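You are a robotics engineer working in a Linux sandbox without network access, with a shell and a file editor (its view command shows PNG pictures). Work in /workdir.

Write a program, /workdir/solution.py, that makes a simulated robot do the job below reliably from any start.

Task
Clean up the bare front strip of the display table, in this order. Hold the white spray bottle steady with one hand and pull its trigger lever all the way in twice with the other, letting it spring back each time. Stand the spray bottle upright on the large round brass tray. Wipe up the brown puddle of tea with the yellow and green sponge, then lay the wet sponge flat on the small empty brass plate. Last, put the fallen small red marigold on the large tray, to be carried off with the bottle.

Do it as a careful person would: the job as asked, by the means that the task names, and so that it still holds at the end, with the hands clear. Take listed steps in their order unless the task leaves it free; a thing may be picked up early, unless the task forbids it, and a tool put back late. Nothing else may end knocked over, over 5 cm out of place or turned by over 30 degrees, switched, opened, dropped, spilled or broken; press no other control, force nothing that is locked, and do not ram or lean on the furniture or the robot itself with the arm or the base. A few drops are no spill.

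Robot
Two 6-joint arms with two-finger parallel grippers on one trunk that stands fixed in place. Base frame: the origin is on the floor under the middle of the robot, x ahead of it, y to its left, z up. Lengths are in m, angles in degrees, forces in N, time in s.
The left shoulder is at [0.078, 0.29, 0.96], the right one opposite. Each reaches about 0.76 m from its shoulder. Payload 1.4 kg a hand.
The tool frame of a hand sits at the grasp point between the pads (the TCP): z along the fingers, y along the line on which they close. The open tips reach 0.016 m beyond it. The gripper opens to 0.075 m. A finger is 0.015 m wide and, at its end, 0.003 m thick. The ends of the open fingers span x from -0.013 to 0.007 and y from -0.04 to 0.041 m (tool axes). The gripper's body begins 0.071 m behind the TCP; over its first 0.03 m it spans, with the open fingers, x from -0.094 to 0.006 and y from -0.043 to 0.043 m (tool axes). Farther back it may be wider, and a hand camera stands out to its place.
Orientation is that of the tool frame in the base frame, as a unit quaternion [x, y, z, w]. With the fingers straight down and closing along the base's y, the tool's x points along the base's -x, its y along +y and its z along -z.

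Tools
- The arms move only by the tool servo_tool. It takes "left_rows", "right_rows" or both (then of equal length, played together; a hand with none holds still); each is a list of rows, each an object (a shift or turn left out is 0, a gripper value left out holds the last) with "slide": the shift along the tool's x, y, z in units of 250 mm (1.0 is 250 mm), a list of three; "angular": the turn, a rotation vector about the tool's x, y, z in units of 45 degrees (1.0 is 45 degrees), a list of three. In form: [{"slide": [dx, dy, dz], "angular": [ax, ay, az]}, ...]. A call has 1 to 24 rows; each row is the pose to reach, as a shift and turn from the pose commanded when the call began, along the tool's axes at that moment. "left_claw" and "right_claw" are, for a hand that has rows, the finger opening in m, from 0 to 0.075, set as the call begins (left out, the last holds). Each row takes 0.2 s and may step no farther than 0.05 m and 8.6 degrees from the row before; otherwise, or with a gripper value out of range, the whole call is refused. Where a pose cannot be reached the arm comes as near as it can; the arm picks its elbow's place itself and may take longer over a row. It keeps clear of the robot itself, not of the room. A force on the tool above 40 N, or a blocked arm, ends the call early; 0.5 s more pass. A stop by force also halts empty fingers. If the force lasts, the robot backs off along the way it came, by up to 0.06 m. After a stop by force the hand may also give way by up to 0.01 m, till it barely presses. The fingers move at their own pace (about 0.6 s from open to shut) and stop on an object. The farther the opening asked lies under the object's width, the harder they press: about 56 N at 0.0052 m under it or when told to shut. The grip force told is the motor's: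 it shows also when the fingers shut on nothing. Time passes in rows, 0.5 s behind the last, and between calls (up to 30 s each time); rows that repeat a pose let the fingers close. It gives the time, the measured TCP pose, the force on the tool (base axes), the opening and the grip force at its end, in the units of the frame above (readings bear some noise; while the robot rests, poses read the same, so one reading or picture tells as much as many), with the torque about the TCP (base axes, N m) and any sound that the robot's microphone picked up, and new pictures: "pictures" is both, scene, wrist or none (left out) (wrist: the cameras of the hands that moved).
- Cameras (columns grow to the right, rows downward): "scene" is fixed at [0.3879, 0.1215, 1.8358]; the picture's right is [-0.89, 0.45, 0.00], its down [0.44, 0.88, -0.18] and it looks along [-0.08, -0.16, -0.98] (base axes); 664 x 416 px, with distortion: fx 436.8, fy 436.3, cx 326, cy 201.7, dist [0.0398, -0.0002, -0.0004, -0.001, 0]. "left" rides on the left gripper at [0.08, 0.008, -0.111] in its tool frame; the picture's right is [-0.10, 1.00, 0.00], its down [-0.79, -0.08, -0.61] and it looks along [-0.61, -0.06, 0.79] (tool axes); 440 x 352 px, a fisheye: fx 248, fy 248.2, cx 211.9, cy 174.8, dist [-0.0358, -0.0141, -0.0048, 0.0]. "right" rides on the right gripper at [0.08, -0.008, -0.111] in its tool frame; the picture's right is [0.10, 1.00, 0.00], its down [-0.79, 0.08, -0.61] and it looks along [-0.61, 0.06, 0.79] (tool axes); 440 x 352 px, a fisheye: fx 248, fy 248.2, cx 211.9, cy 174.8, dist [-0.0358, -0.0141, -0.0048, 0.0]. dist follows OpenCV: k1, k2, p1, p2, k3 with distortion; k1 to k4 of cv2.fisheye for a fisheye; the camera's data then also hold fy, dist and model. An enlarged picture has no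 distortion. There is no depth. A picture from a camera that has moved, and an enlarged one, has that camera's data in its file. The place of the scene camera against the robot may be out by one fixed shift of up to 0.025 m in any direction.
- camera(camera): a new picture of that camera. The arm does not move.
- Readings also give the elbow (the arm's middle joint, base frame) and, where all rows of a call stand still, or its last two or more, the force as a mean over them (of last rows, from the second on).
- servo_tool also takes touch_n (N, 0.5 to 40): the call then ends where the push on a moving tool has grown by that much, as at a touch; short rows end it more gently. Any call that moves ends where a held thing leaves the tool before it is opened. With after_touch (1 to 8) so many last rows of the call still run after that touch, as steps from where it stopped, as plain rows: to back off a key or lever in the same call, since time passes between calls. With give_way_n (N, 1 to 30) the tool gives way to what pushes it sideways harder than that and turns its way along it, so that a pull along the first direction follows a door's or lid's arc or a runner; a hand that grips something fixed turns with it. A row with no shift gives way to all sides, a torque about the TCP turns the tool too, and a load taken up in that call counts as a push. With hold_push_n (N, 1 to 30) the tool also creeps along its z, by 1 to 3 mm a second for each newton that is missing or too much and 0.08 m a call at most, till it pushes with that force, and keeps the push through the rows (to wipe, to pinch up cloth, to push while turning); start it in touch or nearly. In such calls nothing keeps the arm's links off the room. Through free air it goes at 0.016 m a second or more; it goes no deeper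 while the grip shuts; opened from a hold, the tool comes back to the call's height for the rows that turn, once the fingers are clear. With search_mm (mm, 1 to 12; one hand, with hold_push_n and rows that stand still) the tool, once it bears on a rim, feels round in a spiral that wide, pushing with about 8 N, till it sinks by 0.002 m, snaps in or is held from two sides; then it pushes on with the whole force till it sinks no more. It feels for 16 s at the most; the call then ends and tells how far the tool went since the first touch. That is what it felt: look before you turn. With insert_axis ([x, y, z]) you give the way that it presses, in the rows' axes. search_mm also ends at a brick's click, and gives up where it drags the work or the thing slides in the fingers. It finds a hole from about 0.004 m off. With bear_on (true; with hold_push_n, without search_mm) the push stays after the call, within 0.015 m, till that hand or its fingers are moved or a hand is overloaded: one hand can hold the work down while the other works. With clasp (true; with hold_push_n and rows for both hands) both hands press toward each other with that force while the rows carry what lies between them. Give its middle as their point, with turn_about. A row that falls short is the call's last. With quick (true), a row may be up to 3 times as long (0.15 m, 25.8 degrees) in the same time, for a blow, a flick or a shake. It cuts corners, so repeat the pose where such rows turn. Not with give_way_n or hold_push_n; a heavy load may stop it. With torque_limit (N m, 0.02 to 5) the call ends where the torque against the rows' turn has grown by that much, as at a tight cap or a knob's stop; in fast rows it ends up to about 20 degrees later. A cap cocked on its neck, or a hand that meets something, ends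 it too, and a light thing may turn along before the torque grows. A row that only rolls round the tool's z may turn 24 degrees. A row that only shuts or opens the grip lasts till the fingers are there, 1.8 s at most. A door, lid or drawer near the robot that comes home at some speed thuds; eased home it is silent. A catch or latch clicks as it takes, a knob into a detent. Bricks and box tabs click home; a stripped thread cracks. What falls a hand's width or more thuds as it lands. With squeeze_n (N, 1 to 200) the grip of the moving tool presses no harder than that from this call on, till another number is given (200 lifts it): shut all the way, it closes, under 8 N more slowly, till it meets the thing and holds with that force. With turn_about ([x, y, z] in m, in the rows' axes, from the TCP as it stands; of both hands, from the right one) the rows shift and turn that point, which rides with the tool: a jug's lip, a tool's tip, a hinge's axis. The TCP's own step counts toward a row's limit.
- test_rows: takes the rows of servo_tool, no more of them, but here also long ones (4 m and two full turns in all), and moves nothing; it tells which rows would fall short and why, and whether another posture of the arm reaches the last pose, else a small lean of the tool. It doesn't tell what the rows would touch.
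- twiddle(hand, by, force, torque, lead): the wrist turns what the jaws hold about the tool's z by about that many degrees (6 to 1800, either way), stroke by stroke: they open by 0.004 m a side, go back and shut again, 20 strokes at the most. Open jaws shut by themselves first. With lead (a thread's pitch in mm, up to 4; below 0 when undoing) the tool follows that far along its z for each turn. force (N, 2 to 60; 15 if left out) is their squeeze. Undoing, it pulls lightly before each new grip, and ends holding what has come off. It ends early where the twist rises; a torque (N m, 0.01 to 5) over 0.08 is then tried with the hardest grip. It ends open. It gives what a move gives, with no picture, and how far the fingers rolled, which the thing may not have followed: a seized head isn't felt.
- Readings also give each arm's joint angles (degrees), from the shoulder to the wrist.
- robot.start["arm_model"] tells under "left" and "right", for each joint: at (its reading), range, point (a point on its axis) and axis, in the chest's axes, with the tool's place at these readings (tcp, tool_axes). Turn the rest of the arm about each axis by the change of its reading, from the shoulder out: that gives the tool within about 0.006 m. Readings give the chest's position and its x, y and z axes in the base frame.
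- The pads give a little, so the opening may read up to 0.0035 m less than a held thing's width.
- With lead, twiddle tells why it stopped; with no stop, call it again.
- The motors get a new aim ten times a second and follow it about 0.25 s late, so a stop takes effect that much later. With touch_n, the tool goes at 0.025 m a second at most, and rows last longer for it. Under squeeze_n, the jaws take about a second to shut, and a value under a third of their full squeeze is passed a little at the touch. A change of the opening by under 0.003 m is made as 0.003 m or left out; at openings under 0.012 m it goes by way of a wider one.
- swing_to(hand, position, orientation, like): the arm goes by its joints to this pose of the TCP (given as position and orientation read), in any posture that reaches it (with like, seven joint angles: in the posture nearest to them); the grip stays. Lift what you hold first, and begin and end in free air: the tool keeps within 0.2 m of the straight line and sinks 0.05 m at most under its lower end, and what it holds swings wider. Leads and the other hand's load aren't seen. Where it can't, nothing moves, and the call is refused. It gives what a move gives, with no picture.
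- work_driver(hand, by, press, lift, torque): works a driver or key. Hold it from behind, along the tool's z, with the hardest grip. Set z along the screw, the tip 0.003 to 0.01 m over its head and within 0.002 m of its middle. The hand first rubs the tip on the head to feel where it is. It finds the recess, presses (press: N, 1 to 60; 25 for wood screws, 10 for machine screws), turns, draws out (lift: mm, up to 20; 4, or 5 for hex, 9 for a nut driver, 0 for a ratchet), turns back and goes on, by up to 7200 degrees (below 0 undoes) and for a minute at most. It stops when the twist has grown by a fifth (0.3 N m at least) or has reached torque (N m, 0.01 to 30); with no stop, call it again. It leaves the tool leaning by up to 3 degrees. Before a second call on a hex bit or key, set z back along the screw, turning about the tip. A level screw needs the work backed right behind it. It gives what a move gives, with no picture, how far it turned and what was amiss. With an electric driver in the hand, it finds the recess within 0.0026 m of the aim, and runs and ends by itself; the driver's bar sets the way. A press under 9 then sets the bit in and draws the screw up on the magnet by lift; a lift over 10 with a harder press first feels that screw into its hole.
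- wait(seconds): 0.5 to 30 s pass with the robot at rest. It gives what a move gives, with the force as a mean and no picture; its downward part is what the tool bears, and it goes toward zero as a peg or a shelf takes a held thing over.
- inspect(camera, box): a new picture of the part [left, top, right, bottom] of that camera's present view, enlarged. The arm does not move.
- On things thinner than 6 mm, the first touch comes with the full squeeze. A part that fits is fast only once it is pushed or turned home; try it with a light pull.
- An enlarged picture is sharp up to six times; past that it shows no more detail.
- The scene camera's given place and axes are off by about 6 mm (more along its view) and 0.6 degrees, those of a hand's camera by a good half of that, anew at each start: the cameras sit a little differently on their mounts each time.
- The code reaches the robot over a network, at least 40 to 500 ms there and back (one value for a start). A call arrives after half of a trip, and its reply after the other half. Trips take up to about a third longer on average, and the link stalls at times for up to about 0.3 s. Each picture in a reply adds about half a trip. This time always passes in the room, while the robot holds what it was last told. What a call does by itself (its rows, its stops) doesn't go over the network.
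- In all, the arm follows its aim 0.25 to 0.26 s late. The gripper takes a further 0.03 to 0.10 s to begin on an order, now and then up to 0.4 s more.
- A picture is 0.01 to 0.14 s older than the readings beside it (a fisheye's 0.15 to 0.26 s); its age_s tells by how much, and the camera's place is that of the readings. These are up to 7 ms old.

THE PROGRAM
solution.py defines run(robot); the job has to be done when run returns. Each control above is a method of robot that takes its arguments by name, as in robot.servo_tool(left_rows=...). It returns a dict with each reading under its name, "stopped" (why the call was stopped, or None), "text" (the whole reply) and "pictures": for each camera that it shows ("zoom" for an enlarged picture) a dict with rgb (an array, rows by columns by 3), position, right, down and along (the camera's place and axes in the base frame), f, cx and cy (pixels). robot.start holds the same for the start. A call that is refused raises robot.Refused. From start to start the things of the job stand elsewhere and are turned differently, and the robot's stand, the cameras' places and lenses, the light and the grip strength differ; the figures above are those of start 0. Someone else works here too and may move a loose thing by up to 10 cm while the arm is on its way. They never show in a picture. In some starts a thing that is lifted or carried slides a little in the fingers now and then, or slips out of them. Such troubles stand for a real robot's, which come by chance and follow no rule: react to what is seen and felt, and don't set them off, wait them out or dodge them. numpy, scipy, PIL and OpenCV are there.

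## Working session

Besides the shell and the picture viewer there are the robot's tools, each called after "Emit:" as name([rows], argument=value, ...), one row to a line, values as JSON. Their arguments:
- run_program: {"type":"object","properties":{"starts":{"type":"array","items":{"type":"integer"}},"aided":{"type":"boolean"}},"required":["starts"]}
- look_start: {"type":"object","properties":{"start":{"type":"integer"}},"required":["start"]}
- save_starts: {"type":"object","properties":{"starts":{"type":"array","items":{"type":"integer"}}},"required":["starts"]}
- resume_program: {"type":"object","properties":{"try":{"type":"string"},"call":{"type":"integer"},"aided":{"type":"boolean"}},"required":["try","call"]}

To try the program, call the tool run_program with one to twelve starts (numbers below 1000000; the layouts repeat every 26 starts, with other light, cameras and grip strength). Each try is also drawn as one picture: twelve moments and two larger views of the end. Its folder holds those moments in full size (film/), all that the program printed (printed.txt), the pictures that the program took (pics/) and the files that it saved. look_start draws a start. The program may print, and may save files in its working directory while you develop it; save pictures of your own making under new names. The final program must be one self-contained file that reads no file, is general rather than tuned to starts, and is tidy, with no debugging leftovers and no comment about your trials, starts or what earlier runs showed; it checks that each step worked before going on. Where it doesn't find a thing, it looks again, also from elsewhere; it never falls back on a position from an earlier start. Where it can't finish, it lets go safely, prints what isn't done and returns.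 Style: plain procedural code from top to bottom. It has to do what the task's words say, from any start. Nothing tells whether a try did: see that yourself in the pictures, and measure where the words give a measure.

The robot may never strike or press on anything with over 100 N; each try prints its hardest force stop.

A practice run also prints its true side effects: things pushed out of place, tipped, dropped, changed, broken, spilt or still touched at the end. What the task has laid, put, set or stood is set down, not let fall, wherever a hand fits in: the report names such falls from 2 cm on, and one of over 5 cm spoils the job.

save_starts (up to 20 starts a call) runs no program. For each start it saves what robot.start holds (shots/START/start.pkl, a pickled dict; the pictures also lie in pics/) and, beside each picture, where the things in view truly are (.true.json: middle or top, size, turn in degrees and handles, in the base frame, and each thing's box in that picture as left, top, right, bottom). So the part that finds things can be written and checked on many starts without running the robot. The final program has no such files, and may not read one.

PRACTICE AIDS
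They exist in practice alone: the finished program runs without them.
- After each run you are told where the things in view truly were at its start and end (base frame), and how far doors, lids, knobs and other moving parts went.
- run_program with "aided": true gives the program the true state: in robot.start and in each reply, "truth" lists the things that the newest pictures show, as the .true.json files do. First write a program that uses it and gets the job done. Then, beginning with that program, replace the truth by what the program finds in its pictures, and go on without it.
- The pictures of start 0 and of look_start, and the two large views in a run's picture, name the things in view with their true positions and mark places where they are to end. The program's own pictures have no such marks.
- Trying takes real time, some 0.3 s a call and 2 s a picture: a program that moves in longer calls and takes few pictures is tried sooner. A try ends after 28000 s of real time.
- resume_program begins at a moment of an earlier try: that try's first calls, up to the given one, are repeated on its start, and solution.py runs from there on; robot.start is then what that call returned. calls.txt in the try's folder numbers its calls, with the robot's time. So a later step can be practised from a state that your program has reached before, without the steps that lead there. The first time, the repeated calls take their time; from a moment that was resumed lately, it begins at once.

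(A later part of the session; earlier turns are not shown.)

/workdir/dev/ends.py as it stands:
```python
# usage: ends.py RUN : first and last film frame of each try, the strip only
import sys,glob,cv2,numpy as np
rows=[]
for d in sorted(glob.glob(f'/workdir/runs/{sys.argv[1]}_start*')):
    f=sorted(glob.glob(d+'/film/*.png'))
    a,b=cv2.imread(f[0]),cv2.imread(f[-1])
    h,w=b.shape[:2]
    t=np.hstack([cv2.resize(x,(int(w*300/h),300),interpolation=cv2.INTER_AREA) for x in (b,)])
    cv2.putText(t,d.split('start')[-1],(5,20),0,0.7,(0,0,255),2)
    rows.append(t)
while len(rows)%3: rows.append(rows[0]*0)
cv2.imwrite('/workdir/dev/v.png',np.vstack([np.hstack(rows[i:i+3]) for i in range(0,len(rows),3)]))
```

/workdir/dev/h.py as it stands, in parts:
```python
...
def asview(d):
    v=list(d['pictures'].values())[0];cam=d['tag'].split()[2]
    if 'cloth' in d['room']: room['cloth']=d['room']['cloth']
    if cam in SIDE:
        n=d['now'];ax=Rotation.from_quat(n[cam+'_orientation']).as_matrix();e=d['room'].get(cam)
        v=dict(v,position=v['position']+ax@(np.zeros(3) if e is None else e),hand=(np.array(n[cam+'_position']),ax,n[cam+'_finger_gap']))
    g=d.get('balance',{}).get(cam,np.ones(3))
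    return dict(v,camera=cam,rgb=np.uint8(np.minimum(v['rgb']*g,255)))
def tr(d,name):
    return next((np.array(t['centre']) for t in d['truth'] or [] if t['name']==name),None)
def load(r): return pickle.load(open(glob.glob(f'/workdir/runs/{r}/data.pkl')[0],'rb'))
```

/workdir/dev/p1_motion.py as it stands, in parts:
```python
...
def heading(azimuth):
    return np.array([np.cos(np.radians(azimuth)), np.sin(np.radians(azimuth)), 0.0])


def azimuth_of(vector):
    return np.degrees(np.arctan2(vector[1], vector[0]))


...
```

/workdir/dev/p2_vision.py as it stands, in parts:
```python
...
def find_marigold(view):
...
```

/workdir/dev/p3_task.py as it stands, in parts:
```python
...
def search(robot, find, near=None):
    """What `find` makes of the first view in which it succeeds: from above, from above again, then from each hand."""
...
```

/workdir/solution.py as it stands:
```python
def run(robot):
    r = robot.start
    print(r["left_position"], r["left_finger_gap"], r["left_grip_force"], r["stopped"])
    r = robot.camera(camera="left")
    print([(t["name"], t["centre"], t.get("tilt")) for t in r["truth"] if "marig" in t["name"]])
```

```bash
cd /workdir && cp dev/final_v3.py solution.py; python3 dev/ends.py 060
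```

```text
(no output)
```

View /workdir/dev/v.png

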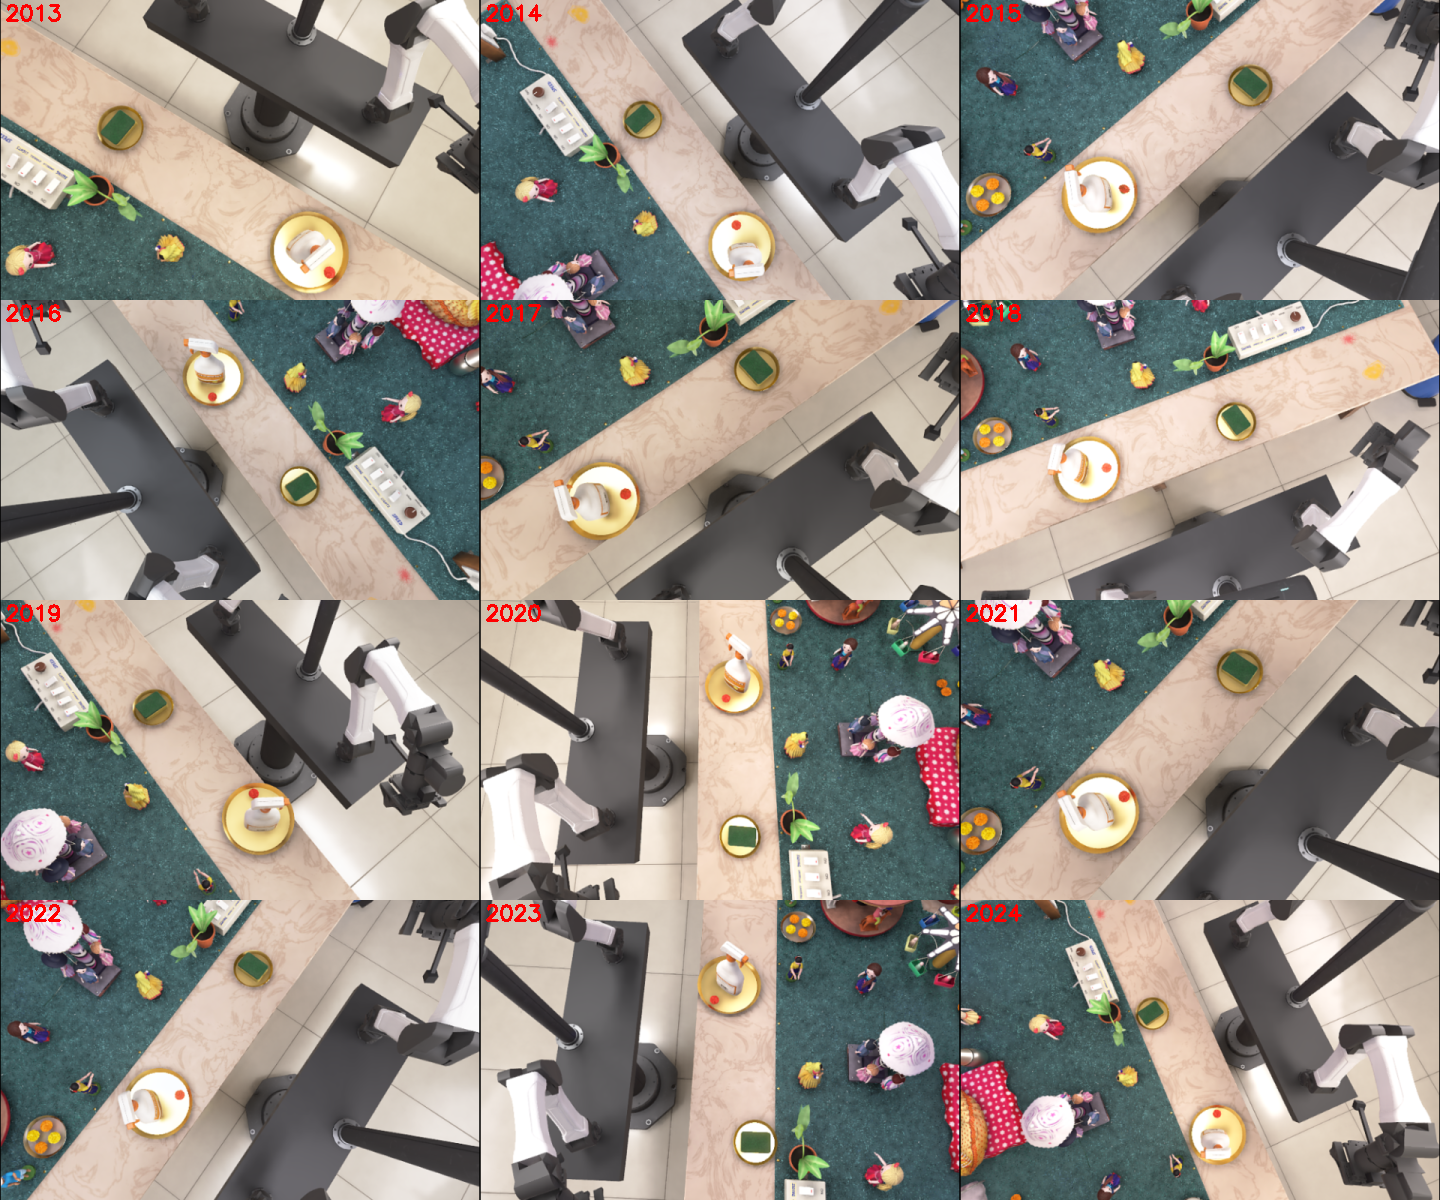

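Emit:
run_program(starts=[2025,2026,2027,2028,2029,2030,2031,2032,2033,2034,2035,2036])

```text
start 2025: the program ran to its end; ended at 439 s after 343 calls; force stops 0; side effects: marigold step tipped; picture: runs/063_start2025/film.png
truly, at the start (base frame, m): spray bottle middle [0.5, -0.038, 0.885], turned -90.0 degrees; spray bottle trigger middle [0.5, -0.001, 0.975], turned to -0.0 degrees (shut 0.0, open 20.0); large brass tray middle [0.432, 0.326, 0.76], turned -141.0 degrees; sponge middle [0.385, -0.043, 0.766]; empty brass plate middle [0.416, -0.26, 0.758], turned -18.0 degrees; red marigold middle [0.563, 0.04, 0.762], turned -111.0 degrees; carousel switch middle [0.674, -0.429, 0.802], turned to -0.0 degrees (shut 0.0, open 24.0); umbrella switch middle [0.674, -0.382, 0.802], turned to -0.0 degrees (shut 0.0, open 24.0); lights switch middle [0.675, -0.476, 0.802], turned to 24.0 degrees (shut 0.0, open 24.0)
truly, at the end (base frame, m): spray bottle middle [0.424, 0.337, 0.889], turned -27.0 degrees; spray bottle trigger middle [0.391, 0.354, 0.979], turned to -0.0 degrees (shut 0.0, open 20.0); large brass tray middle [0.432, 0.326, 0.76], turned -141.0 degrees; sponge middle [0.421, -0.26, 0.77]; empty brass plate middle [0.416, -0.26, 0.758], turned -18.0 degrees; red marigold middle [0.407, 0.267, 0.767], turned -24.0 degrees
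truly, parts that move: spray bottle trigger turns from 0 (shut) to 20 (open) degrees: -0 at the start, -0 to 20 on the way, -0 at the end; carousel switch turns from 0 (shut) to 24 (open) degrees: -0 at the start, -0 to -0 on the way, -0 at the end; umbrella switch turns from 0 (shut) to 24 (open) degrees: -0 at the start, -0 to -0 on the way, -0 at the end; lights switch turns from 0 (shut) to 24 (open) degrees: 24 at the start, 24 to 24 on the way, 24 at the end; blue-frocked doll rider turns from -70 (shut) to 70 (open) degrees: -0 at the start, -0 to -0 on the way, -0 at the end; rose-frocked doll rider turns from -70 (shut) to 70 (open) degrees: -0 at the start, -0 to -0 on the way, -0 at the end; umbrella ride canopy turns from 0 (shut) to 360 (open) degrees: -0 at the start, -0 to -0 on the way, -0 at the end; canopy tassel turns from -60 (shut) to 60 (open) degrees: 0 at the start, 0 to 0 on the way, 0 at the end
The whole job is done.

start 2026: the program ran to its end; ended at 238 s after 189 calls; force stops 0; side effects: none; picture: runs/063_start2026/film.png
truly, at the start (base frame, m): spray bottle middle [0.596, -0.125, 0.885], turned 17.0 degrees; spray bottle trigger middle [0.56, -0.135, 0.975], turned to -0.0 degrees (shut 0.0, open 20.0); large brass tray middle [0.494, 0.254, 0.76], turned 91.0 degrees; sponge middle [0.44, -0.096, 0.766]; empty brass plate middle [0.475, -0.286, 0.758], turned -41.0 degrees; red marigold middle [0.65, 0.013, 0.762], turned -105.0 degrees
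truly, at the end (base frame, m): spray bottle middle [0.497, 0.267, 0.889], turned -35.0 degrees; spray bottle trigger middle [0.466, 0.288, 0.979], turned to -0.0 degrees (shut 0.0, open 20.0); large brass tray middle [0.494, 0.254, 0.76], turned 91.0 degrees; sponge middle [0.479, -0.286, 0.77]; empty brass plate middle [0.475, -0.286, 0.758], turned -41.0 degrees; red marigold middle [0.466, 0.189, 0.766], turned -31.0 degrees
truly, parts that move: spray bottle trigger turns from 0 (shut) to 20 (open) degrees: -0 at the start, -0 to 20 on the way, -0 at the end; swing switch turns from 0 (shut) to 24 (open) degrees: -0 at the start, -0 to -0 on the way, -0 at the end; umbrella switch turns from 0 (shut) to 24 (open) degrees: -0 at the start, -0 to -0 on the way, -0 at the end; canopy tassel turns from -60 (shut) to 60 (open) degrees: 0 at the start, 0 to 0 on the way, 0 at the end; rose-frocked doll rider turns from -70 (shut) to 70 (open) degrees: -0 at the start, -0 to -0 on the way, -0 at the end; blonde doll's right arm turns from 0 (shut) to 130 (open) degrees: 61.5 at the start, 61.5 to 61.5 on the way, 61.5 at the end; blonde doll's left arm turns from 0 (shut) to 130 (open) degrees: 6 at the start, 6 to 6 on the way, 6 at the end; canopy tassel turns from -60 (shut) to 60 (open) degrees: 0 at the start, 0 to 0 on the way, 0 at the end
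The whole job is done.

start 2027: the program ran to its end; ended at 366 s after 233 calls; force stops 0; side effects: none; picture: runs/063_start2027/film.png
truly, at the start (base frame, m): spray bottle middle [0.578, -0.109, 0.885], turned -160.0 degrees; spray bottle trigger middle [0.613, -0.097, 0.975], turned to -0.0 degrees (shut 0.0, open 20.0); large brass tray middle [0.475, 0.253, 0.76], turned -65.0 degrees; sponge middle [0.406, -0.076, 0.766]; empty brass plate middle [0.553, -0.313, 0.758], turned 35.0 degrees; red marigold middle [0.563, 0.007, 0.762], turned 142.0 degrees
truly, at the end (base frame, m): spray bottle middle [0.489, 0.26, 0.889], turned 142.0 degrees; large brass tray middle [0.475, 0.253, 0.76], turned -65.0 degrees; sponge middle [0.559, -0.315, 0.77]; empty brass plate middle [0.553, -0.313, 0.758], turned 35.0 degrees; red marigold middle [0.435, 0.186, 0.766], turned -146.0 degrees
truly, parts that move: spray bottle trigger turns from 0 (shut) to 20 (open) degrees: -0 at the start, -0 to 20 on the way, -0 at the end; swing switch turns from 0 (shut) to 24 (open) degrees: -0 at the start, -0 to -0 on the way, -0 at the end; umbrella switch turns from 0 (shut) to 24 (open) degrees: -0 at the start, -0 to -0 on the way, -0 at the end; canopy tassel turns from -60 (shut) to 60 (open) degrees: 0 at the start, 0 to 0 on the way, 0 at the end; rose-frocked doll rider turns from -70 (shut) to 70 (open) degrees: -0 at the start, -0 to -0 on the way, -0 at the end; blue-frocked doll rider turns from -70 (shut) to 70 (open) degrees: -0 at the start, -0 to -0 on the way, -0 at the end; canopy tassel turns from -60 (shut) to 60 (open) degrees: 0 at the start, 0 to 0 on the way, 0 at the end; canopy tassel turns from -60 (shut) to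 60 (open) degrees: 0 at the start, 0 to 0 on the way, 0 at the end
The whole job is done.

start 2028: the program ran to its end; ended at 362 s after 206 calls; force stops 0; side effects: none; picture: runs/063_start2028/film.png
truly, at the start (base frame, m): spray bottle middle [0.498, -0.168, 0.885], turned -97.0 degrees; spray bottle trigger middle [0.503, -0.131, 0.975], turned to -0.0 degrees (shut 0.0, open 20.0); large brass tray middle [0.441, 0.246, 0.76], turned 166.0 degrees; sponge middle [0.392, -0.143, 0.766]; empty brass plate middle [0.41, -0.361, 0.758], turned -59.0 degrees; red marigold middle [0.413, 0.058, 0.762], turned -113.0 degrees
truly, at the end (base frame, m): spray bottle middle [0.454, 0.247, 0.889], turned 140.0 degrees; large brass tray middle [0.441, 0.246, 0.76], turned 166.0 degrees; sponge middle [0.409, -0.36, 0.77]; empty brass plate middle [0.41, -0.361, 0.758], turned -59.0 degrees; red marigold middle [0.385, 0.184, 0.766], turned -21.0 degrees
truly, parts that move: spray bottle trigger turns from 0 (shut) to 20 (open) degrees: -0 at the start, -0 to 20 on the way, -0 at the end; swing switch turns from 0 (shut) to 24 (open) degrees: -0 at the start, -0 to -0 on the way, -0 at the end; umbrella switch turns from 0 (shut) to 24 (open) degrees: -0 at the start, -0 to -0 on the way, -0 at the end; carousel switch turns from 0 (shut) to 24 (open) degrees: -0 at the start, -0 to -0 on the way, -0 at the end; lights switch turns from 0 (shut) to 24 (open) degrees: 24 at the start, 24 to 24 on the way, 24 at the end; blonde doll's left arm turns from 0 (shut) to 130 (open) degrees: 6 at the start, 6 to 6 on the way, 6 at the end; blonde doll's right arm turns from 0 (shut) to 130 (open) degrees: 61.5 at the start, 61.5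 to 61.5 on the way, 61.5 at the end; rose-frocked doll rider turns from -70 (shut) to 70 (open) degrees: -0 at the start, -0 to -0 on the way, -0 at the end
The whole job is done.

start 2029: the program ran to its end; ended at 268 s after 181 calls; force stops 0; side effects: none; picture: runs/063_start2029/film.png
truly, at the start (base frame, m): spray bottle middle [0.516, -0.032, 0.885], turned 122.0 degrees; spray bottle trigger middle [0.536, -0.063, 0.975], turned to -0.0 degrees (shut 0.0, open 20.0); large brass tray middle [0.445, 0.386, 0.76], turned -81.0 degrees; sponge middle [0.38, -0.042, 0.766]; empty brass plate middle [0.477, -0.212, 0.758], turned 128.0 degrees; red marigold middle [0.513, 0.09, 0.762], turned -176.0 degrees; clay dancer figurine middle [0.641, 0.387, 0.823], turned 2.0 degrees; carousel switch middle [0.674, -0.429, 0.802], turned to -0.0 degrees (shut 0.0, open 24.0); umbrella switch middle [0.674, -0.382, 0.802], turned to -0.0 degrees (shut 0.0, open 24.0); lights switch middle [0.675, -0.476, 0.802], turned to 24.0 degrees (shut 0.0, open 24.0); swing switch middle [0.674, -0.335, 0.802], turned to -0.0 degrees (shut 0.0, open 24.0)
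truly, at the end (base frame, m): spray bottle middle [0.464, 0.386, 0.889], turned 164.0 degrees; spray bottle trigger middle [0.499, 0.376, 0.979], turned to -0.0 degrees (shut 0.0, open 20.0); large brass tray middle [0.445, 0.386, 0.76], turned -81.0 degrees; sponge middle [0.481, -0.211, 0.77]; empty brass plate middle [0.477, -0.212, 0.758], turned 128.0 degrees; red marigold middle [0.417, 0.31, 0.766], turned -70.0 degrees
truly, parts that move: spray bottle trigger turns from 0 (shut) to 20 (open) degrees: -0 at the start, -0 to 20 on the way, -0 at the end; carousel switch turns from 0 (shut) to 24 (open) degrees: -0 at the start, -0 to -0 on the way, -0 at the end; umbrella switch turns from 0 (shut) to 24 (open) degrees: -0 at the start, -0 to -0 on the way, -0 at the end; lights switch turns from 0 (shut) to 24 (open) degrees: 24 at the start, 24 to 24 on the way, 24 at the end; swing switch turns from 0 (shut) to 24 (open) degrees: -0 at the start, -0 to -0 on the way, -0 at the end; blue-frocked doll rider turns from -70 (shut) to 70 (open) degrees: -0 at the start, -0 to -0 on the way, -0 at the end; rose-frocked doll rider turns from -70 (shut) to 70 (open) degrees: -0 at the start, -0 to -0 on the way, -0 at the end; umbrella ride canopy turns from 0 (shut) to 360 (open) degrees: -0 at the start, -0 to -0 on the way, -0 at the end
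The whole job is done.

start 2030: the program ran to its end; ended at 307 s after 205 calls; force stops 0; side effects: none; picture: runs/063_start2030/film.png
truly, at the start (base frame, m): spray bottle middle [0.563, -0.09, 0.885], turned -89.0 degrees; spray bottle trigger middle [0.563, -0.053, 0.975], turned to -0.0 degrees (shut 0.0, open 20.0); large brass tray middle [0.508, 0.255, 0.76], turned -93.0 degrees; sponge middle [0.462, -0.109, 0.766]; empty brass plate middle [0.453, -0.306, 0.758], turned -73.0 degrees; red marigold middle [0.546, 0.08, 0.762], turned -132.0 degrees; small potted plant middle [0.676, -0.164, 0.825], turned -90.0 degrees
truly, at the end (base frame, m): spray bottle middle [0.511, 0.265, 0.889], turned 145.0 degrees; large brass tray middle [0.508, 0.255, 0.76], turned -93.0 degrees; sponge middle [0.453, -0.305, 0.77]; empty brass plate middle [0.453, -0.306, 0.758], turned -73.0 degrees; red marigold middle [0.472, 0.18, 0.766], turned -50.0 degrees
truly, parts that move: spray bottle trigger turns from 0 (shut) to 20 (open) degrees: -0 at the start, -0 to 20 on the way, -0 at the end; swing switch turns from 0 (shut) to 24 (open) degrees: -0 at the start, -0 to -0 on the way, -0 at the end; umbrella switch turns from 0 (shut) to 24 (open) degrees: -0 at the start, -0 to -0 on the way, -0 at the end; carousel switch turns from 0 (shut) to 24 (open) degrees: -0 at the start, -0 to -0 on the way, -0 at the end; lights switch turns from 0 (shut) to 24 (open) degrees: 24 at the start, 24 to 24 on the way, 24 at the end; blonde doll's left arm turns from 0 (shut) to 130 (open) degrees: 6 at the start, 6 to 6 on the way, 6 at the end; blonde doll's right arm turns from 0 (shut) to 130 (open) degrees: 61.5 at the start, 61.5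 to 61.5 on the way, 61.5 at the end; speed dial turns from 0 (shut) to 120 (open) degrees: 60 at the start, 60 to 60 on the way, 60 at the end
The whole job is done.

start 2031: the program ran to its end; ended at 256 s after 167 calls; force stops 0; side effects: none; picture: runs/063_start2031/film.png
truly, at the start (base frame, m): spray bottle middle [0.518, -0.09, 0.885], turned 104.0 degrees; spray bottle trigger middle [0.526, -0.126, 0.975], turned to -0.0 degrees (shut 0.0, open 20.0); large brass tray middle [0.416, 0.31, 0.76], turned -125.0 degrees; sponge middle [0.339, -0.102, 0.766]; empty brass plate middle [0.415, -0.256, 0.758], turned -83.0 degrees; red marigold middle [0.503, 0.066, 0.762], turned -167.0 degrees; yellow sari doll middle [0.665, 0.001, 0.841], turned 90.0 degrees; clay dancer figurine middle [0.641, 0.337, 0.823], turned 2.0 degrees
truly, at the end (base frame, m): spray bottle middle [0.414, 0.303, 0.889], turned 150.0 degrees; spray bottle trigger middle [0.446, 0.285, 0.979], turned to -0.0 degrees (shut 0.0, open 20.0); large brass tray middle [0.416, 0.31, 0.76], turned -125.0 degrees; sponge middle [0.415, -0.254, 0.77]; empty brass plate middle [0.415, -0.256, 0.758], turned -83.0 degrees; red marigold middle [0.381, 0.24, 0.766], turned -79.0 degrees
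truly, parts that move: spray bottle trigger turns from 0 (shut) to 20 (open) degrees: -0 at the start, -0 to 20 on the way, -0 at the end; rose-frocked doll rider turns from -70 (shut) to 70 (open) degrees: -0 at the start, -0 to -0 on the way, -0 at the end; blue-frocked doll rider turns from -70 (shut) to 70 (open) degrees: -0 at the start, -0 to -0 on the way, -0 at the end; umbrella ride canopy turns from 0 (shut) to 360 (open) degrees: -0 at the start, -0 to -0 on the way, -0 at the end; canopy tassel turns from -60 (shut) to 60 (open) degrees: 0 at the start, 0 to 0 on the way, 0 at the end; canopy tassel turns from -60 (shut) to 60 (open) degrees: 0 at the start, 0 to 0 on the way, 0 at the end; canopy tassel turns from -60 (shut) to 60 (open) degrees: 0 at the start, 0 to 0 on the way, 0 at the end; swing switch turns from 0 (shut) to 24 (open) degrees: -0 at the start, -0 to -0 on the way, -0 at the end
The whole job is done.

start 2032: the program ran to its end; ended at 284 s after 194 calls; force stops 0; side effects: none; picture: runs/063_start2032/film.png
truly, at the start (base frame, m): spray bottle middle [0.55, -0.138, 0.885], turned -90.0 degrees; spray bottle trigger middle [0.55, -0.101, 0.975], turned to -0.0 degrees (shut 0.0, open 20.0); large brass tray middle [0.464, 0.232, 0.76], turned 72.0 degrees; sponge middle [0.425, -0.141, 0.766]; empty brass plate middle [0.434, -0.304, 0.758], turned -110.0 degrees; red marigold middle [0.579, 0.015, 0.762], turned 11.0 degrees
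truly, at the end (base frame, m): spray bottle middle [0.479, 0.241, 0.889], turned 141.0 degrees; spray bottle trigger middle [0.507, 0.217, 0.979], turned to -0.0 degrees (shut 0.0, open 20.0); large brass tray middle [0.464, 0.232, 0.76], turned 72.0 degrees; sponge middle [0.437, -0.304, 0.77]; empty brass plate middle [0.434, -0.304, 0.758], turned -110.0 degrees; red marigold middle [0.422, 0.158, 0.766], turned 90.0 degrees
truly, parts that move: spray bottle trigger turns from 0 (shut) to 20 (open) degrees: -0 at the start, -0 to 20 on the way, -0 at the end; swing switch turns from 0 (shut) to 24 (open) degrees: -0 at the start, -0 to -0 on the way, -0 at the end; umbrella switch turns from 0 (shut) to 24 (open) degrees: -0 at the start, -0 to -0 on the way, -0 at the end; carousel switch turns from 0 (shut) to 24 (open) degrees: -0 at the start, -0 to -0 on the way, -0 at the end; blonde doll's left arm turns from 0 (shut) to 130 (open) degrees: 6 at the start, 6 to 6 on the way, 6 at the end; blonde doll's right arm turns from 0 (shut) to 130 (open) degrees: 61.5 at the start, 61.5 to 61.5 on the way, 61.5 at the end; lights switch turns from 0 (shut) to 24 (open) degrees: 24 at the start, 24 to 24 on the way, 24 at the end; rose-frocked doll rider turns from -70 (shut) to 70 (open) degrees: -0 at the start, -0 to -0 on the way, -0 at the end
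The whole job is done.

start 2033: the program ran to its end; ended at 202 s after 162 calls; force stops 0; side effects: none; picture: runs/063_start2033/film.png
truly, at the start (base frame, m): spray bottle middle [0.525, -0.03, 0.885], turned -78.0 degrees; spray bottle trigger middle [0.518, 0.006, 0.975], turned to -0.0 degrees (shut 0.0, open 20.0); large brass tray middle [0.464, 0.348, 0.76], turned 98.0 degrees; sponge middle [0.344, -0.047, 0.766]; empty brass plate middle [0.472, -0.207, 0.758], turned -112.0 degrees; red marigold middle [0.498, 0.08, 0.762], turned 121.0 degrees; clay dancer figurine middle [0.641, 0.387, 0.823], turned 2.0 degrees; yellow sari doll middle [0.662, 0.051, 0.841], turned 90.0 degrees; carousel switch middle [0.674, -0.429, 0.802], turned to -0.0 degrees (shut 0.0, open 24.0); umbrella switch middle [0.674, -0.382, 0.802], turned to -0.0 degrees (shut 0.0, open 24.0); lights switch middle [0.675, -0.476, 0.802], turned to 24.0 degrees (shut 0.0, open 24.0); swing switch middle [0.674, -0.335, 0.802], turned to -0.0 degrees (shut 0.0, open 24.0)
truly, at the end (base frame, m): spray bottle middle [0.459, 0.364, 0.889], turned -21.0 degrees; spray bottle trigger middle [0.425, 0.377, 0.979], turned to -0.0 degrees (shut 0.0, open 20.0); large brass tray middle [0.464, 0.348, 0.76], turned 98.0 degrees; sponge middle [0.478, -0.207, 0.77]; empty brass plate middle [0.472, -0.207, 0.758], turned -112.0 degrees; red marigold middle [0.436, 0.276, 0.766], turned -141.0 degrees
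truly, parts that move: spray bottle trigger turns from 0 (shut) to 20 (open) degrees: -0 at the start, -0 to 20 on the way, -0 at the end; carousel switch turns from 0 (shut) to 24 (open) degrees: -0 at the start, -0 to -0 on the way, -0 at the end; umbrella switch turns from 0 (shut) to 24 (open) degrees: -0 at the start, -0 to -0 on the way, -0 at the end; lights switch turns from 0 (shut) to 24 (open) degrees: 24 at the start, 24 to 24 on the way, 24 at the end; swing switch turns from 0 (shut) to 24 (open) degrees: -0 at the start, -0 to -0 on the way, -0 at the end; blue-frocked doll rider turns from -70 (shut) to 70 (open) degrees: -0 at the start, -0 to -0 on the way, -0 at the end; rose-frocked doll rider turns from -70 (shut) to 70 (open) degrees: -0 at the start, -0 to -0 on the way, -0 at the end; umbrella ride canopy turns from 0 (shut) to 360 (open) degrees: -0 at the start, -0 to -0 on the way, -0 at the end
The whole job is done.

start 2034: the program ran to its end; ended at 289 s after 171 calls; force stops 0; side effects: none; picture: runs/063_start2034/film.png
truly, at the start (base frame, m): spray bottle middle [0.473, -0.026, 0.885], turned 29.0 degrees; spray bottle trigger middle [0.441, -0.044, 0.975], turned to -0.0 degrees (shut 0.0, open 20.0); large brass tray middle [0.415, 0.302, 0.76], turned -3.0 degrees; sponge middle [0.355, -0.05, 0.766]; empty brass plate middle [0.416, -0.277, 0.758], turned 169.0 degrees; red marigold middle [0.466, 0.141, 0.762], turned -131.0 degrees; carousel switch middle [0.624, -0.429, 0.802], turned to -0.0 degrees (shut 0.0, open 24.0); umbrella switch middle [0.624, -0.382, 0.802], turned to -0.0 degrees (shut 0.0, open 24.0); lights switch middle [0.625, -0.476, 0.802], turned to 24.0 degrees (shut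 0.0, open 24.0); swing switch middle [0.624, -0.335, 0.802], turned to -0.0 degrees (shut 0.0, open 24.0); speed dial middle [0.625, -0.543, 0.813], turned to 60.0 degrees (shut 0.0, open 120.0); yellow sari doll middle [0.642, 0.018, 0.841], turned 90.0 degrees; small potted plant middle [0.623, -0.197, 0.825], turned -90.0 degrees; clay dancer figurine middle [0.591, 0.387, 0.823], turned 2.0 degrees
truly, at the end (base frame, m): spray bottle middle [0.422, 0.318, 0.889], turned -29.0 degrees; spray bottle trigger middle [0.39, 0.336, 0.979], turned to -0.0 degrees (shut 0.0, open 20.0); large brass tray middle [0.415, 0.302, 0.76], turned -3.0 degrees; sponge middle [0.421, -0.277, 0.77]; empty brass plate middle [0.416, -0.277, 0.758], turned 169.0 degrees; red marigold middle [0.39, 0.216, 0.766], turned -51.0 degrees
truly, parts that move: spray bottle trigger turns from 0 (shut) to 20 (open) degrees: -0 at the start, -0 to 20 on the way, -0 at the end; carousel switch turns from 0 (shut) to 24 (open) degrees: -0 at the start, -0 to -0 on the way, -0 at the end; umbrella switch turns from 0 (shut) to 24 (open) degrees: -0 at the start, -0 to -0 on the way, -0 at the end; lights switch turns from 0 (shut) to 24 (open) degrees: 24 at the start, 24 to 24 on the way, 24 at the end; swing switch turns from 0 (shut) to 24 (open) degrees: -0 at the start, -0 to -0 on the way, -0 at the end; speed dial turns from 0 (shut) to 120 (open) degrees: 60 at the start, 60 to 60 on the way, 60 at the end; rose-frocked doll rider turns from -70 (shut) to 70 (open) degrees: -0 at the start, -0 to -0 on the way, -0 at the end; canopy tassel turns from -60 (shut) to 60 (open) degrees: 0 at the start, 0 to 0 on the way, -0 at the end
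The whole job is done.

start 2035: the program ran to its end; ended at 242 s after 190 calls; force stops 0; side effects: none; picture: runs/063_start2035/film.png
truly, at the start (base frame, m): spray bottle middle [0.585, -0.014, 0.885], turned -160.0 degrees; spray bottle trigger middle [0.62, -0.002, 0.975], turned to -0.0 degrees (shut 0.0, open 20.0); large brass tray middle [0.489, 0.353, 0.76], turned -178.0 degrees; sponge middle [0.402, -0.05, 0.766]; empty brass plate middle [0.494, -0.235, 0.758], turned -177.0 degrees; red marigold middle [0.591, 0.116, 0.762], turned -50.0 degrees
truly, at the end (base frame, m): spray bottle middle [0.498, 0.37, 0.889], turned 155.0 degrees; large brass tray middle [0.489, 0.353, 0.76], turned -178.0 degrees; sponge middle [0.499, -0.232, 0.77]; empty brass plate middle [0.494, -0.235, 0.758], turned -177.0 degrees; red marigold middle [0.456, 0.281, 0.766], turned 33.0 degrees
truly, parts that move: spray bottle trigger turns from 0 (shut) to 20 (open) degrees: -0 at the start, -0 to 20 on the way, -0 at the end; swing switch turns from 0 (shut) to 24 (open) degrees: -0 at the start, -0 to -0 on the way, -0 at the end; umbrella switch turns from 0 (shut) to 24 (open) degrees: -0 at the start, -0 to -0 on the way, -0 at the end; canopy tassel turns from -60 (shut) to 60 (open) degrees: 0 at the start, 0 to 0 on the way, 0 at the end; canopy tassel turns from -60 (shut) to 60 (open) degrees: 0 at the start, 0 to 0 on the way, 0 at the end; rose-frocked doll rider turns from -70 (shut) to 70 (open) degrees: -0 at the start, -0 to -0 on the way, -0 at the end; blue-frocked doll rider turns from -70 (shut) to 70 (open) degrees: -0 at the start, -0 to -0 on the way, -0 at the end; canopy tassel turns from -60 (shut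) to 60 (open) degrees: 0 at the start, 0 to 0 on the way, 0 at the end
The whole job is done.

start 2036: the program ran to its end; ended at 247 s after 178 calls; force stops 0; side effects: none; picture: runs/063_start2036/film.png
truly, at the start (base frame, m): spray bottle middle [0.491, -0.059, 0.885], turned -162.0 degrees; spray bottle trigger middle [0.526, -0.048, 0.975], turned to -0.0 degrees (shut 0.0, open 20.0); large brass tray middle [0.472, 0.261, 0.76], turned -86.0 degrees; sponge middle [0.344, -0.056, 0.766]; empty brass plate middle [0.368, -0.281, 0.758], turned 166.0 degrees; red marigold middle [0.552, 0.07, 0.762], turned -179.0 degrees; yellow sari doll middle [0.648, 0.051, 0.841], turned 90.0 degrees
truly, at the end (base frame, m): spray bottle middle [0.494, 0.291, 0.889], turned 147.0 degrees; large brass tray middle [0.472, 0.261, 0.76], turned -86.0 degrees; sponge middle [0.369, -0.281, 0.77]; empty brass plate middle [0.368, -0.281, 0.758], turned 166.0 degrees; red marigold middle [0.459, 0.196, 0.766], turned -95.0 degrees
truly, parts that move: spray bottle trigger turns from 0 (shut) to 20 (open) degrees: -0 at the start, -0 to 20 on the way, -0 at the end; swing switch turns from 0 (shut) to 24 (open) degrees: -0 at the start, -0 to -0 on the way, -0 at the end; umbrella switch turns from 0 (shut) to 24 (open) degrees: -0 at the start, -0 to -0 on the way, -0 at the end; canopy tassel turns from -60 (shut) to 60 (open) degrees: 0 at the start, 0 to 0 on the way, 0 at the end; rose-frocked doll rider turns from -70 (shut) to 70 (open) degrees: -0 at the start, -0 to -0 on the way, -0 at the end; blue-frocked doll rider turns from -70 (shut) to 70 (open) degrees: -0 at the start, -0 to -0 on the way, -0 at the end; blonde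 doll's right arm turns from 0 (shut) to 130 (open) degrees: 61.5 at the start, 61.5 to 61.5 on the way, 61.5 at the end; blonde doll's left arm turns from 0 (shut) to 130 (open) degrees: 6 at the start, 6 to 6 on the way, 6 at the end
The whole job is done.
```

```bash
cd /workdir; sed -n 105,343p runs/063_start2025/calls.txt | awk '{d=$2-p; p=$2; printf "%s:%.1f%s ", $1,d,($4=="servo_tool"?"":substr($4,1,1))}'; echo; python3 - <<'E'
import cv2,glob,numpy as np
f=sorted(glob.glob('/workdir/runs/063_start2025/pics/*left*.png'))[3:][-24:]
ims=[]
for x in f:
    im=cv2.imread(x)[30:230,100:330]; im=np.ascontiguousarray(im); cv2.putText(im,x.split('/')[-1][:3],(5,20),0,0.7,(255,0,0),2); ims.append(im)
while len(ims)%6: ims.append(ims[0]*0)
cv2.imwrite('/workdir/dev/v.png',np.vstack([np.hstack(ims[i:i+6]) for i in range(0,len(ims),6)]))
E
```

```text
105:134.8 106:0.8 107:0.9 108:1.7 109:1.6 110:4.0 111:0.0c 112:0.3c 113:0.1c 114:0.1c 115:0.6c 116:0.1i 117:1.7c 118:5.7 119:0.9 120:0.1c 121:1.8 122:0.7 123:0.1c 124:1.2 125:0.7 126:0.8 127:0.9 128:0.1c 129:0.8 130:0.8 131:0.9 132:0.8 133:5.7 134:1.2 135:0.8 136:2.3 137:1.2 138:5.5 139:0.0c 140:0.1c 141:0.6c 142:0.1i 143:1.6c 144:5.7 145:0.9 146:0.1c 147:1.6 148:0.0c 149:1.2 150:0.7 151:0.8 152:0.9 153:0.1c 154:0.8 155:0.8 156:0.9 157:6.0 158:1.1 159:1.0 160:1.9 161:1.2 162:5.0 163:0.0c 164:0.1c 165:0.6c 166:0.1i 167:1.7c 168:5.6 169:0.8 170:0.1c 171:1.8 172:0.8 173:0.7 174:0.1c 175:0.9 176:0.8 177:0.9 178:0.8 179:0.1c 180:0.9 181:0.7 182:1.0 183:5.7 184:1.4 185:0.9 186:2.4 187:1.2 188:5.1 189:0.0c 190:0.2c 191:0.5c 192:0.1i 193:1.7c 194:5.7 195:0.7 196:0.1c 197:1.8 198:0.7 199:1.0 200:0.0c 201:1.2 202:0.7 203:1.0 204:0.0c 205:0.9 206:0.7 207:1.0 208:0.7 209:0.8 210:5.7 211:1.2 212:0.8 213:2.4 214:1.2 215:5.3 216:0.1c 217:0.1c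 218:0.6c 219:0.1i 220:1.6c 221:5.6 222:1.0 223:0.0c 224:1.6 225:0.8 226:0.7 227:0.1c 228:1.2 229:0.7 230:0.8 231:1.1 232:0.8 233:0.0c 234:0.9 235:1.1 236:5.8 237:1.1 238:0.8 239:1.9 240:1.2 241:5.2 242:0.0c 243:0.2c 244:0.6c 245:0.1i 246:1.5c 247:5.6 248:0.9 249:0.1c 250:1.8 251:0.7 252:0.8 253:0.0c 254:1.2 255:0.7 256:1.0 257:0.7 258:0.1c 259:0.8 260:0.8 261:0.9 262:0.8 263:5.9 264:1.2 265:2.3 266:1.2 267:5.2 268:0.0c 269:0.2c 270:0.5c 271:0.1i 272:1.5c 273:5.7 274:0.9 275:0.1c 276:1.8 277:0.7 278:0.8 279:0.0c 280:1.2 281:0.9 282:0.8 283:0.1c 284:0.8 285:0.9 286:5.8 287:1.1 288:0.8 289:1.9 290:1.3 291:5.2 292:0.0c 293:0.2c 294:0.5c 295:0.1i 296:1.6c 297:0.1c 298:0.5c 299:0.1i 300:1.4c 301:0.1c 302:0.2c 303:0.1c 304:0.1c 305:0.6c 306:0.1i 307:1.4c 308:5.7 309:1.3 310:0.1c 311:1.8 312:0.7 313:0.8 314:0.0c 315:1.0 316:0.8 317:0.9 318:0.1c 319:0.8 320:0.8 321:0.7 322:1.0 323:0.7 324:4.6 325:1.1 326:0.8 327:4.0 328:0.7 329:0.1c 330:1.4 331:1.6 332:0.7 333:1.0 334:1.7 335:1.6 336:5.3 337:0.1c 338:0.1c 339:0.6c 340:0.1i 341:1.4c 342:0.1c 343:0.1i 
```

View /workdir/dev/v.png

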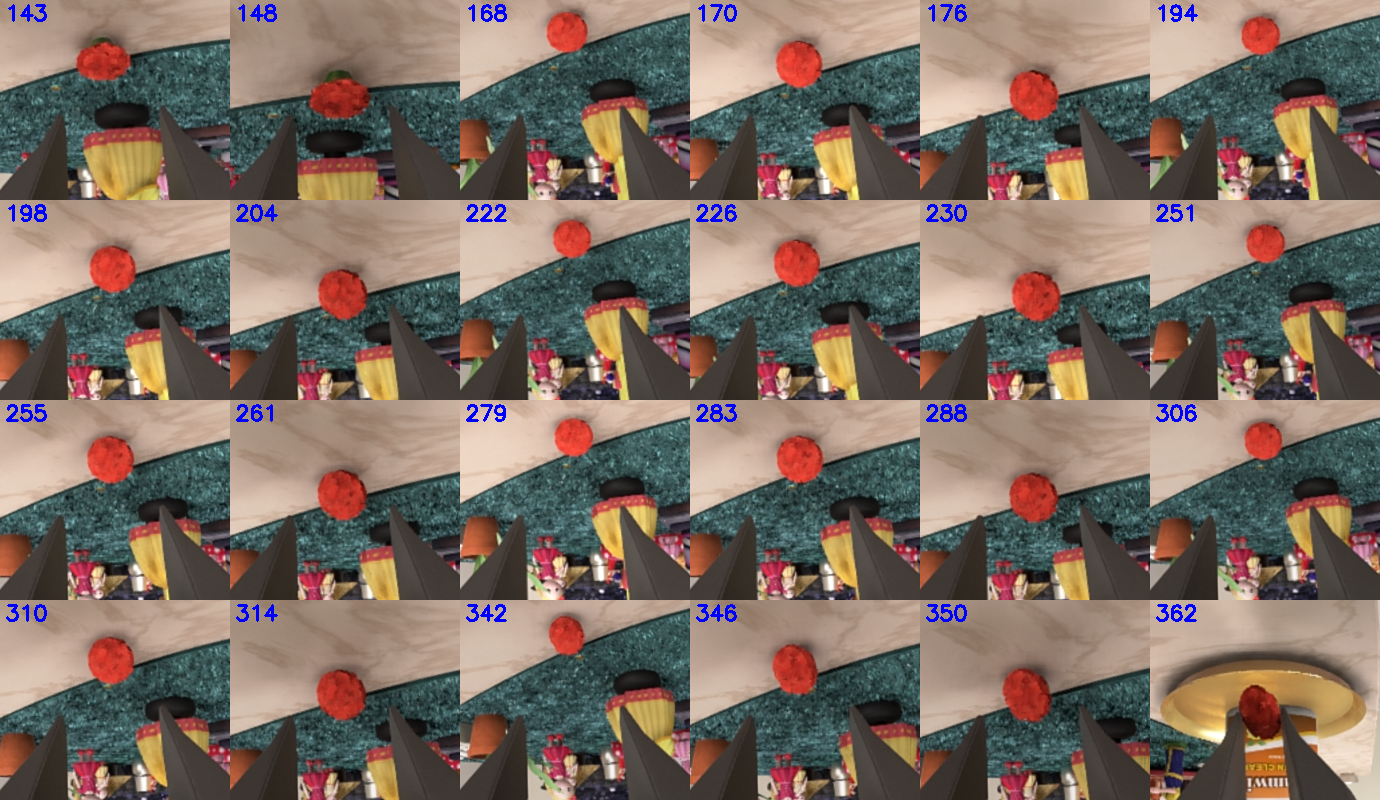

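```bash
cd /workdir
grep -l "'box'\|\"box\"" dev/*.py | tr '\n' ' '; cat dev/h.py | head -40; python3 - <<'E'
exec(open('/workdir/dev/h.py').read())
D=load('059_start517')
d=[d for d in D if 'left note' in d['tag'] or 'left take' in d['tag']][-2]
print(d['tag'])
for t in d['truth'][:6]: print(t)
E
```

```text
import pickle,glob,sys,re,json,time
sys.path.insert(0,'/workdir/dev');from show import sheet
exec(open('/workdir/dev/p1_motion.py').read()+open('/workdir/dev/p2_vision.py').read())
np.set_printoptions(precision=2,suppress=True,linewidth=200)
def truth(s):
    T={}
    for c in ('scene','left','right'):
        for t in json.load(open(f'/workdir/shots/{s%26 if s>=40 else s}/pics/000_{c}.true.json'))['things']: T.setdefault(t['name'],t)
    return T
def overlay(view,d):
    im=view['rgb'].copy()
    for ch,col in((1,(0,255,0)),(0,(0,255,255))):
        cs,_=cv2.findContours(np.uint8(d[...,ch]>0.5),cv2.RETR_LIST,cv2.CHAIN_APPROX_NONE);cv2.drawContours(im,cs,-1,col,1)
    return im
from scipy.spatial.transform import Rotation
def asview(d):
    v=list(d['pictures'].values())[0];cam=d['tag'].split()[2]
    if 'cloth' in d['room']: room['cloth']=d['room']['cloth']
    if cam in SIDE:
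        n=d['now'];ax=Rotation.from_quat(n[cam+'_orientation']).as_matrix();e=d['room'].get(cam)
        v=dict(v,position=v['position']+ax@(np.zeros(3) if e is None else e),hand=(np.array(n[cam+'_position']),ax,n[cam+'_finger_gap']))
    g=d.get('balance',{}).get(cam,np.ones(3))
    return dict(v,camera=cam,rgb=np.uint8(np.minimum(v['rgb']*g,255)))
def tr(d,name):
    return next((np.array(t['centre']) for t in d['truth'] or [] if t['name']==name),None)
def load(r): return pickle.load(open(glob.glob(f'/workdir/runs/{r}/data.pkl')[0],'rb'))
143 camera left take_from_table
{'name': 'spray bottle', 'centre': [0.432, 0.331, 0.889], 'size': [0.111, 0.058, 0.27], 'yaw': -29.0, 'tilt': 0, 'foot_top_z': [0.754, 1.024]}
{'name': 'spray bottle trigger', 'centre': [0.4, 0.349, 0.979], 'handles': [[0.394, 0.352, 0.974]], 'moves': 'turns', 'axis': [-0.49, -0.87, 0.0], 'pivot': [0.403, 0.347, 1.002], 'now': -0.0, 'shut_open': [0.0, 20.0]}
{'name': 'large brass tray', 'centre': [0.432, 0.326, 0.76], 'size': [0.23, 0.23, 0.02], 'yaw': -141.0, 'tilt': 0, 'foot_top_z': [0.75, 0.77]}
{'name': 'sponge', 'centre': [0.423, -0.26, 0.77], 'corners': [[0.471, -0.287, 0.783], [0.466, -0.227, 0.757], [0.376, -0.234, 0.783], [0.381, -0.294, 0.757]], 'top_z': 0.786}
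{'name': 'empty brass plate', 'centre': [0.416, -0.26, 0.758], 'size': [0.144, 0.144, 0.016], 'yaw': -18.0, 'tilt': 0, 'foot_top_z': [0.75, 0.766]}
{'name': 'red marigold', 'centre': [0.563, 0.04, 0.762], 'size': [0.032, 0.032, 0.024], 'yaw': -111.0, 'tilt': 0, 'foot_top_z': [0.75, 0.774]}
```

```bash
cd /workdir && ls runs/059_start517/pics | tail -5; ls runs/059_start517/pics | grep -c true; python3 - <<'E'
exec(open('/workdir/dev/h.py').read())
exec(open('/workdir/dev/p3_task.py').read())
# fitted marigold place (read frame) minus truth, per look, to see how the estimate drifts with distance
rows=[]
for f in sorted(glob.glob('/workdir/runs/05[4579]_*/data.pkl')):
    r=f.split('/')[-2]; D=load(r)
    L=[d for d in D if re.search('camera left (take_from_table)',d['tag'])][-5:]
    out=[];rays=[]
    for d in L[:4]:
        v=asview(d);T=tr(d,'red marigold')
        if T is None or T[2]>0.764: continue
        fd=find_marigold(dict(v,near=v['hand'][0]))
        if not fd: continue
        out.append((fd['place'],np.linalg.norm(fd['place']-v['position']))); rays.append((v['position'],(fd['place']-v['position'])/out[-1][1]))
    if len(out)<4: continue
    A=sum(np.eye(3)-np.outer(u,u) for p,u in rays);b=sum((np.eye(3)-np.outer(u,u))@p for p,u in rays)
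    X=np.linalg.solve(A,b); h=heading(azimuth_of(rays[-1][1]))
    rows.append([1000*(o[0]-X)@h for o in out]); print(r,np.array(rows[-1]),np.array([o[1]*1000 for o in out]).round())
print(np.mean(rows,0),np.std(rows,0))
E
```

```text
194_scene.png
195_zoom.json
195_zoom.png
196_scene.json
196_scene.png
0
054_start155 [11.7  13.02 18.72 24.97] [187. 153. 148. 144.]
054_start163 [3.63 2.38 8.25 9.92] [194. 159. 156. 145.]
054_start427 [ -9.04 -13.43 -14.14 -14.23] [190. 155. 143. 139.]
054_start505 [-4.94 -9.21 -9.65 -9.01] [200. 163. 152. 150.]
054_start509 [3.66 3.05 4.88 8.25] [190. 155. 148. 143.]
054_start510 [17.3  21.35 27.36 31.18] [201. 158. 149. 142.]
054_start511 [14.26 14.43 19.7  20.28] [209. 155. 152. 140.]
054_start512 [ 6.46 12.78 17.02 17.4 ] [198. 164. 153. 150.]
054_start513 [0.94 0.22 4.75 5.77] [194. 151. 147. 135.]
054_start514 [ 9.25  9.07 15.29 16.7 ] [199. 154. 151. 141.]
054_start515 [ 6.66  8.93 11.93 15.04] [193. 157. 145. 141.]
054_start557 [ -6.46 -10.5  -10.72 -10.02] [190. 154. 144. 141.]
055_start505 [ -5.35 -10.23  -8.9   -8.22] [200. 166. 159. 154.]
055_start514 [ 8.76 10.68 17.84 17.87] [200. 162. 159. 148.]
055_start516 [ 5.66  7.58 13.36 14.61] [203. 167. 161. 154.]
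055_start517 [10.92 16.8  23.69 27.93] [195. 163. 156. 153.]
055_start518 [12.8  16.33 18.58 15.8 ] [192. 156. 148. 139.]
055_start519 [ 7.05 12.76 18.95 20.19] [190. 164. 156. 146.]
055_start520 [2.56 0.18 7.28 7.37] [209. 164. 162. 149.]
055_start521 [0.06 0.91 4.42 5.88] [192. 162. 155. 149.]
055_start522 [ 9.45 10.26 17.41 16.69] [204. 163. 159. 148.]
055_start523 [10.68 14.99 19.34 21.44] [202. 170. 160. 154.]
057_start2007 [11.03 14.22 20.03 22.49] [198. 153. 148. 139.]
057_start2008 [ 0.95 -0.19  3.19  5.72] [202. 162. 156. 154.]
059_start155 [ 8.62 14.65 19.02 23.53] [194. 168. 156. 150.]
059_start2007 [12.09 15.68 20.92 23.36] [196. 155. 147. 139.]
059_start2008 [3.69 1.06 4.71 7.03] [203. 161. 157. 153.]
059_start2011 [ 9.23 13.46 19.69 22.97] [199. 166. 159. 152.]
059_start505 [ -9.75 -13.15 -12.64 -13.52] [199. 168. 159. 152.]
059_start512 [ 9.93 15.3  18.81 20.44] [201. 168. 157. 154.]
059_start515 [ 8.38  8.32 15.78 16.75] [192. 161. 154. 143.]
059_start517 [12.02 17.61 24.91 24.57] [197. 164. 155. 143.]
[ 5.69  6.85 11.24 12.79] [ 6.8   9.68 11.49 12.16]
```

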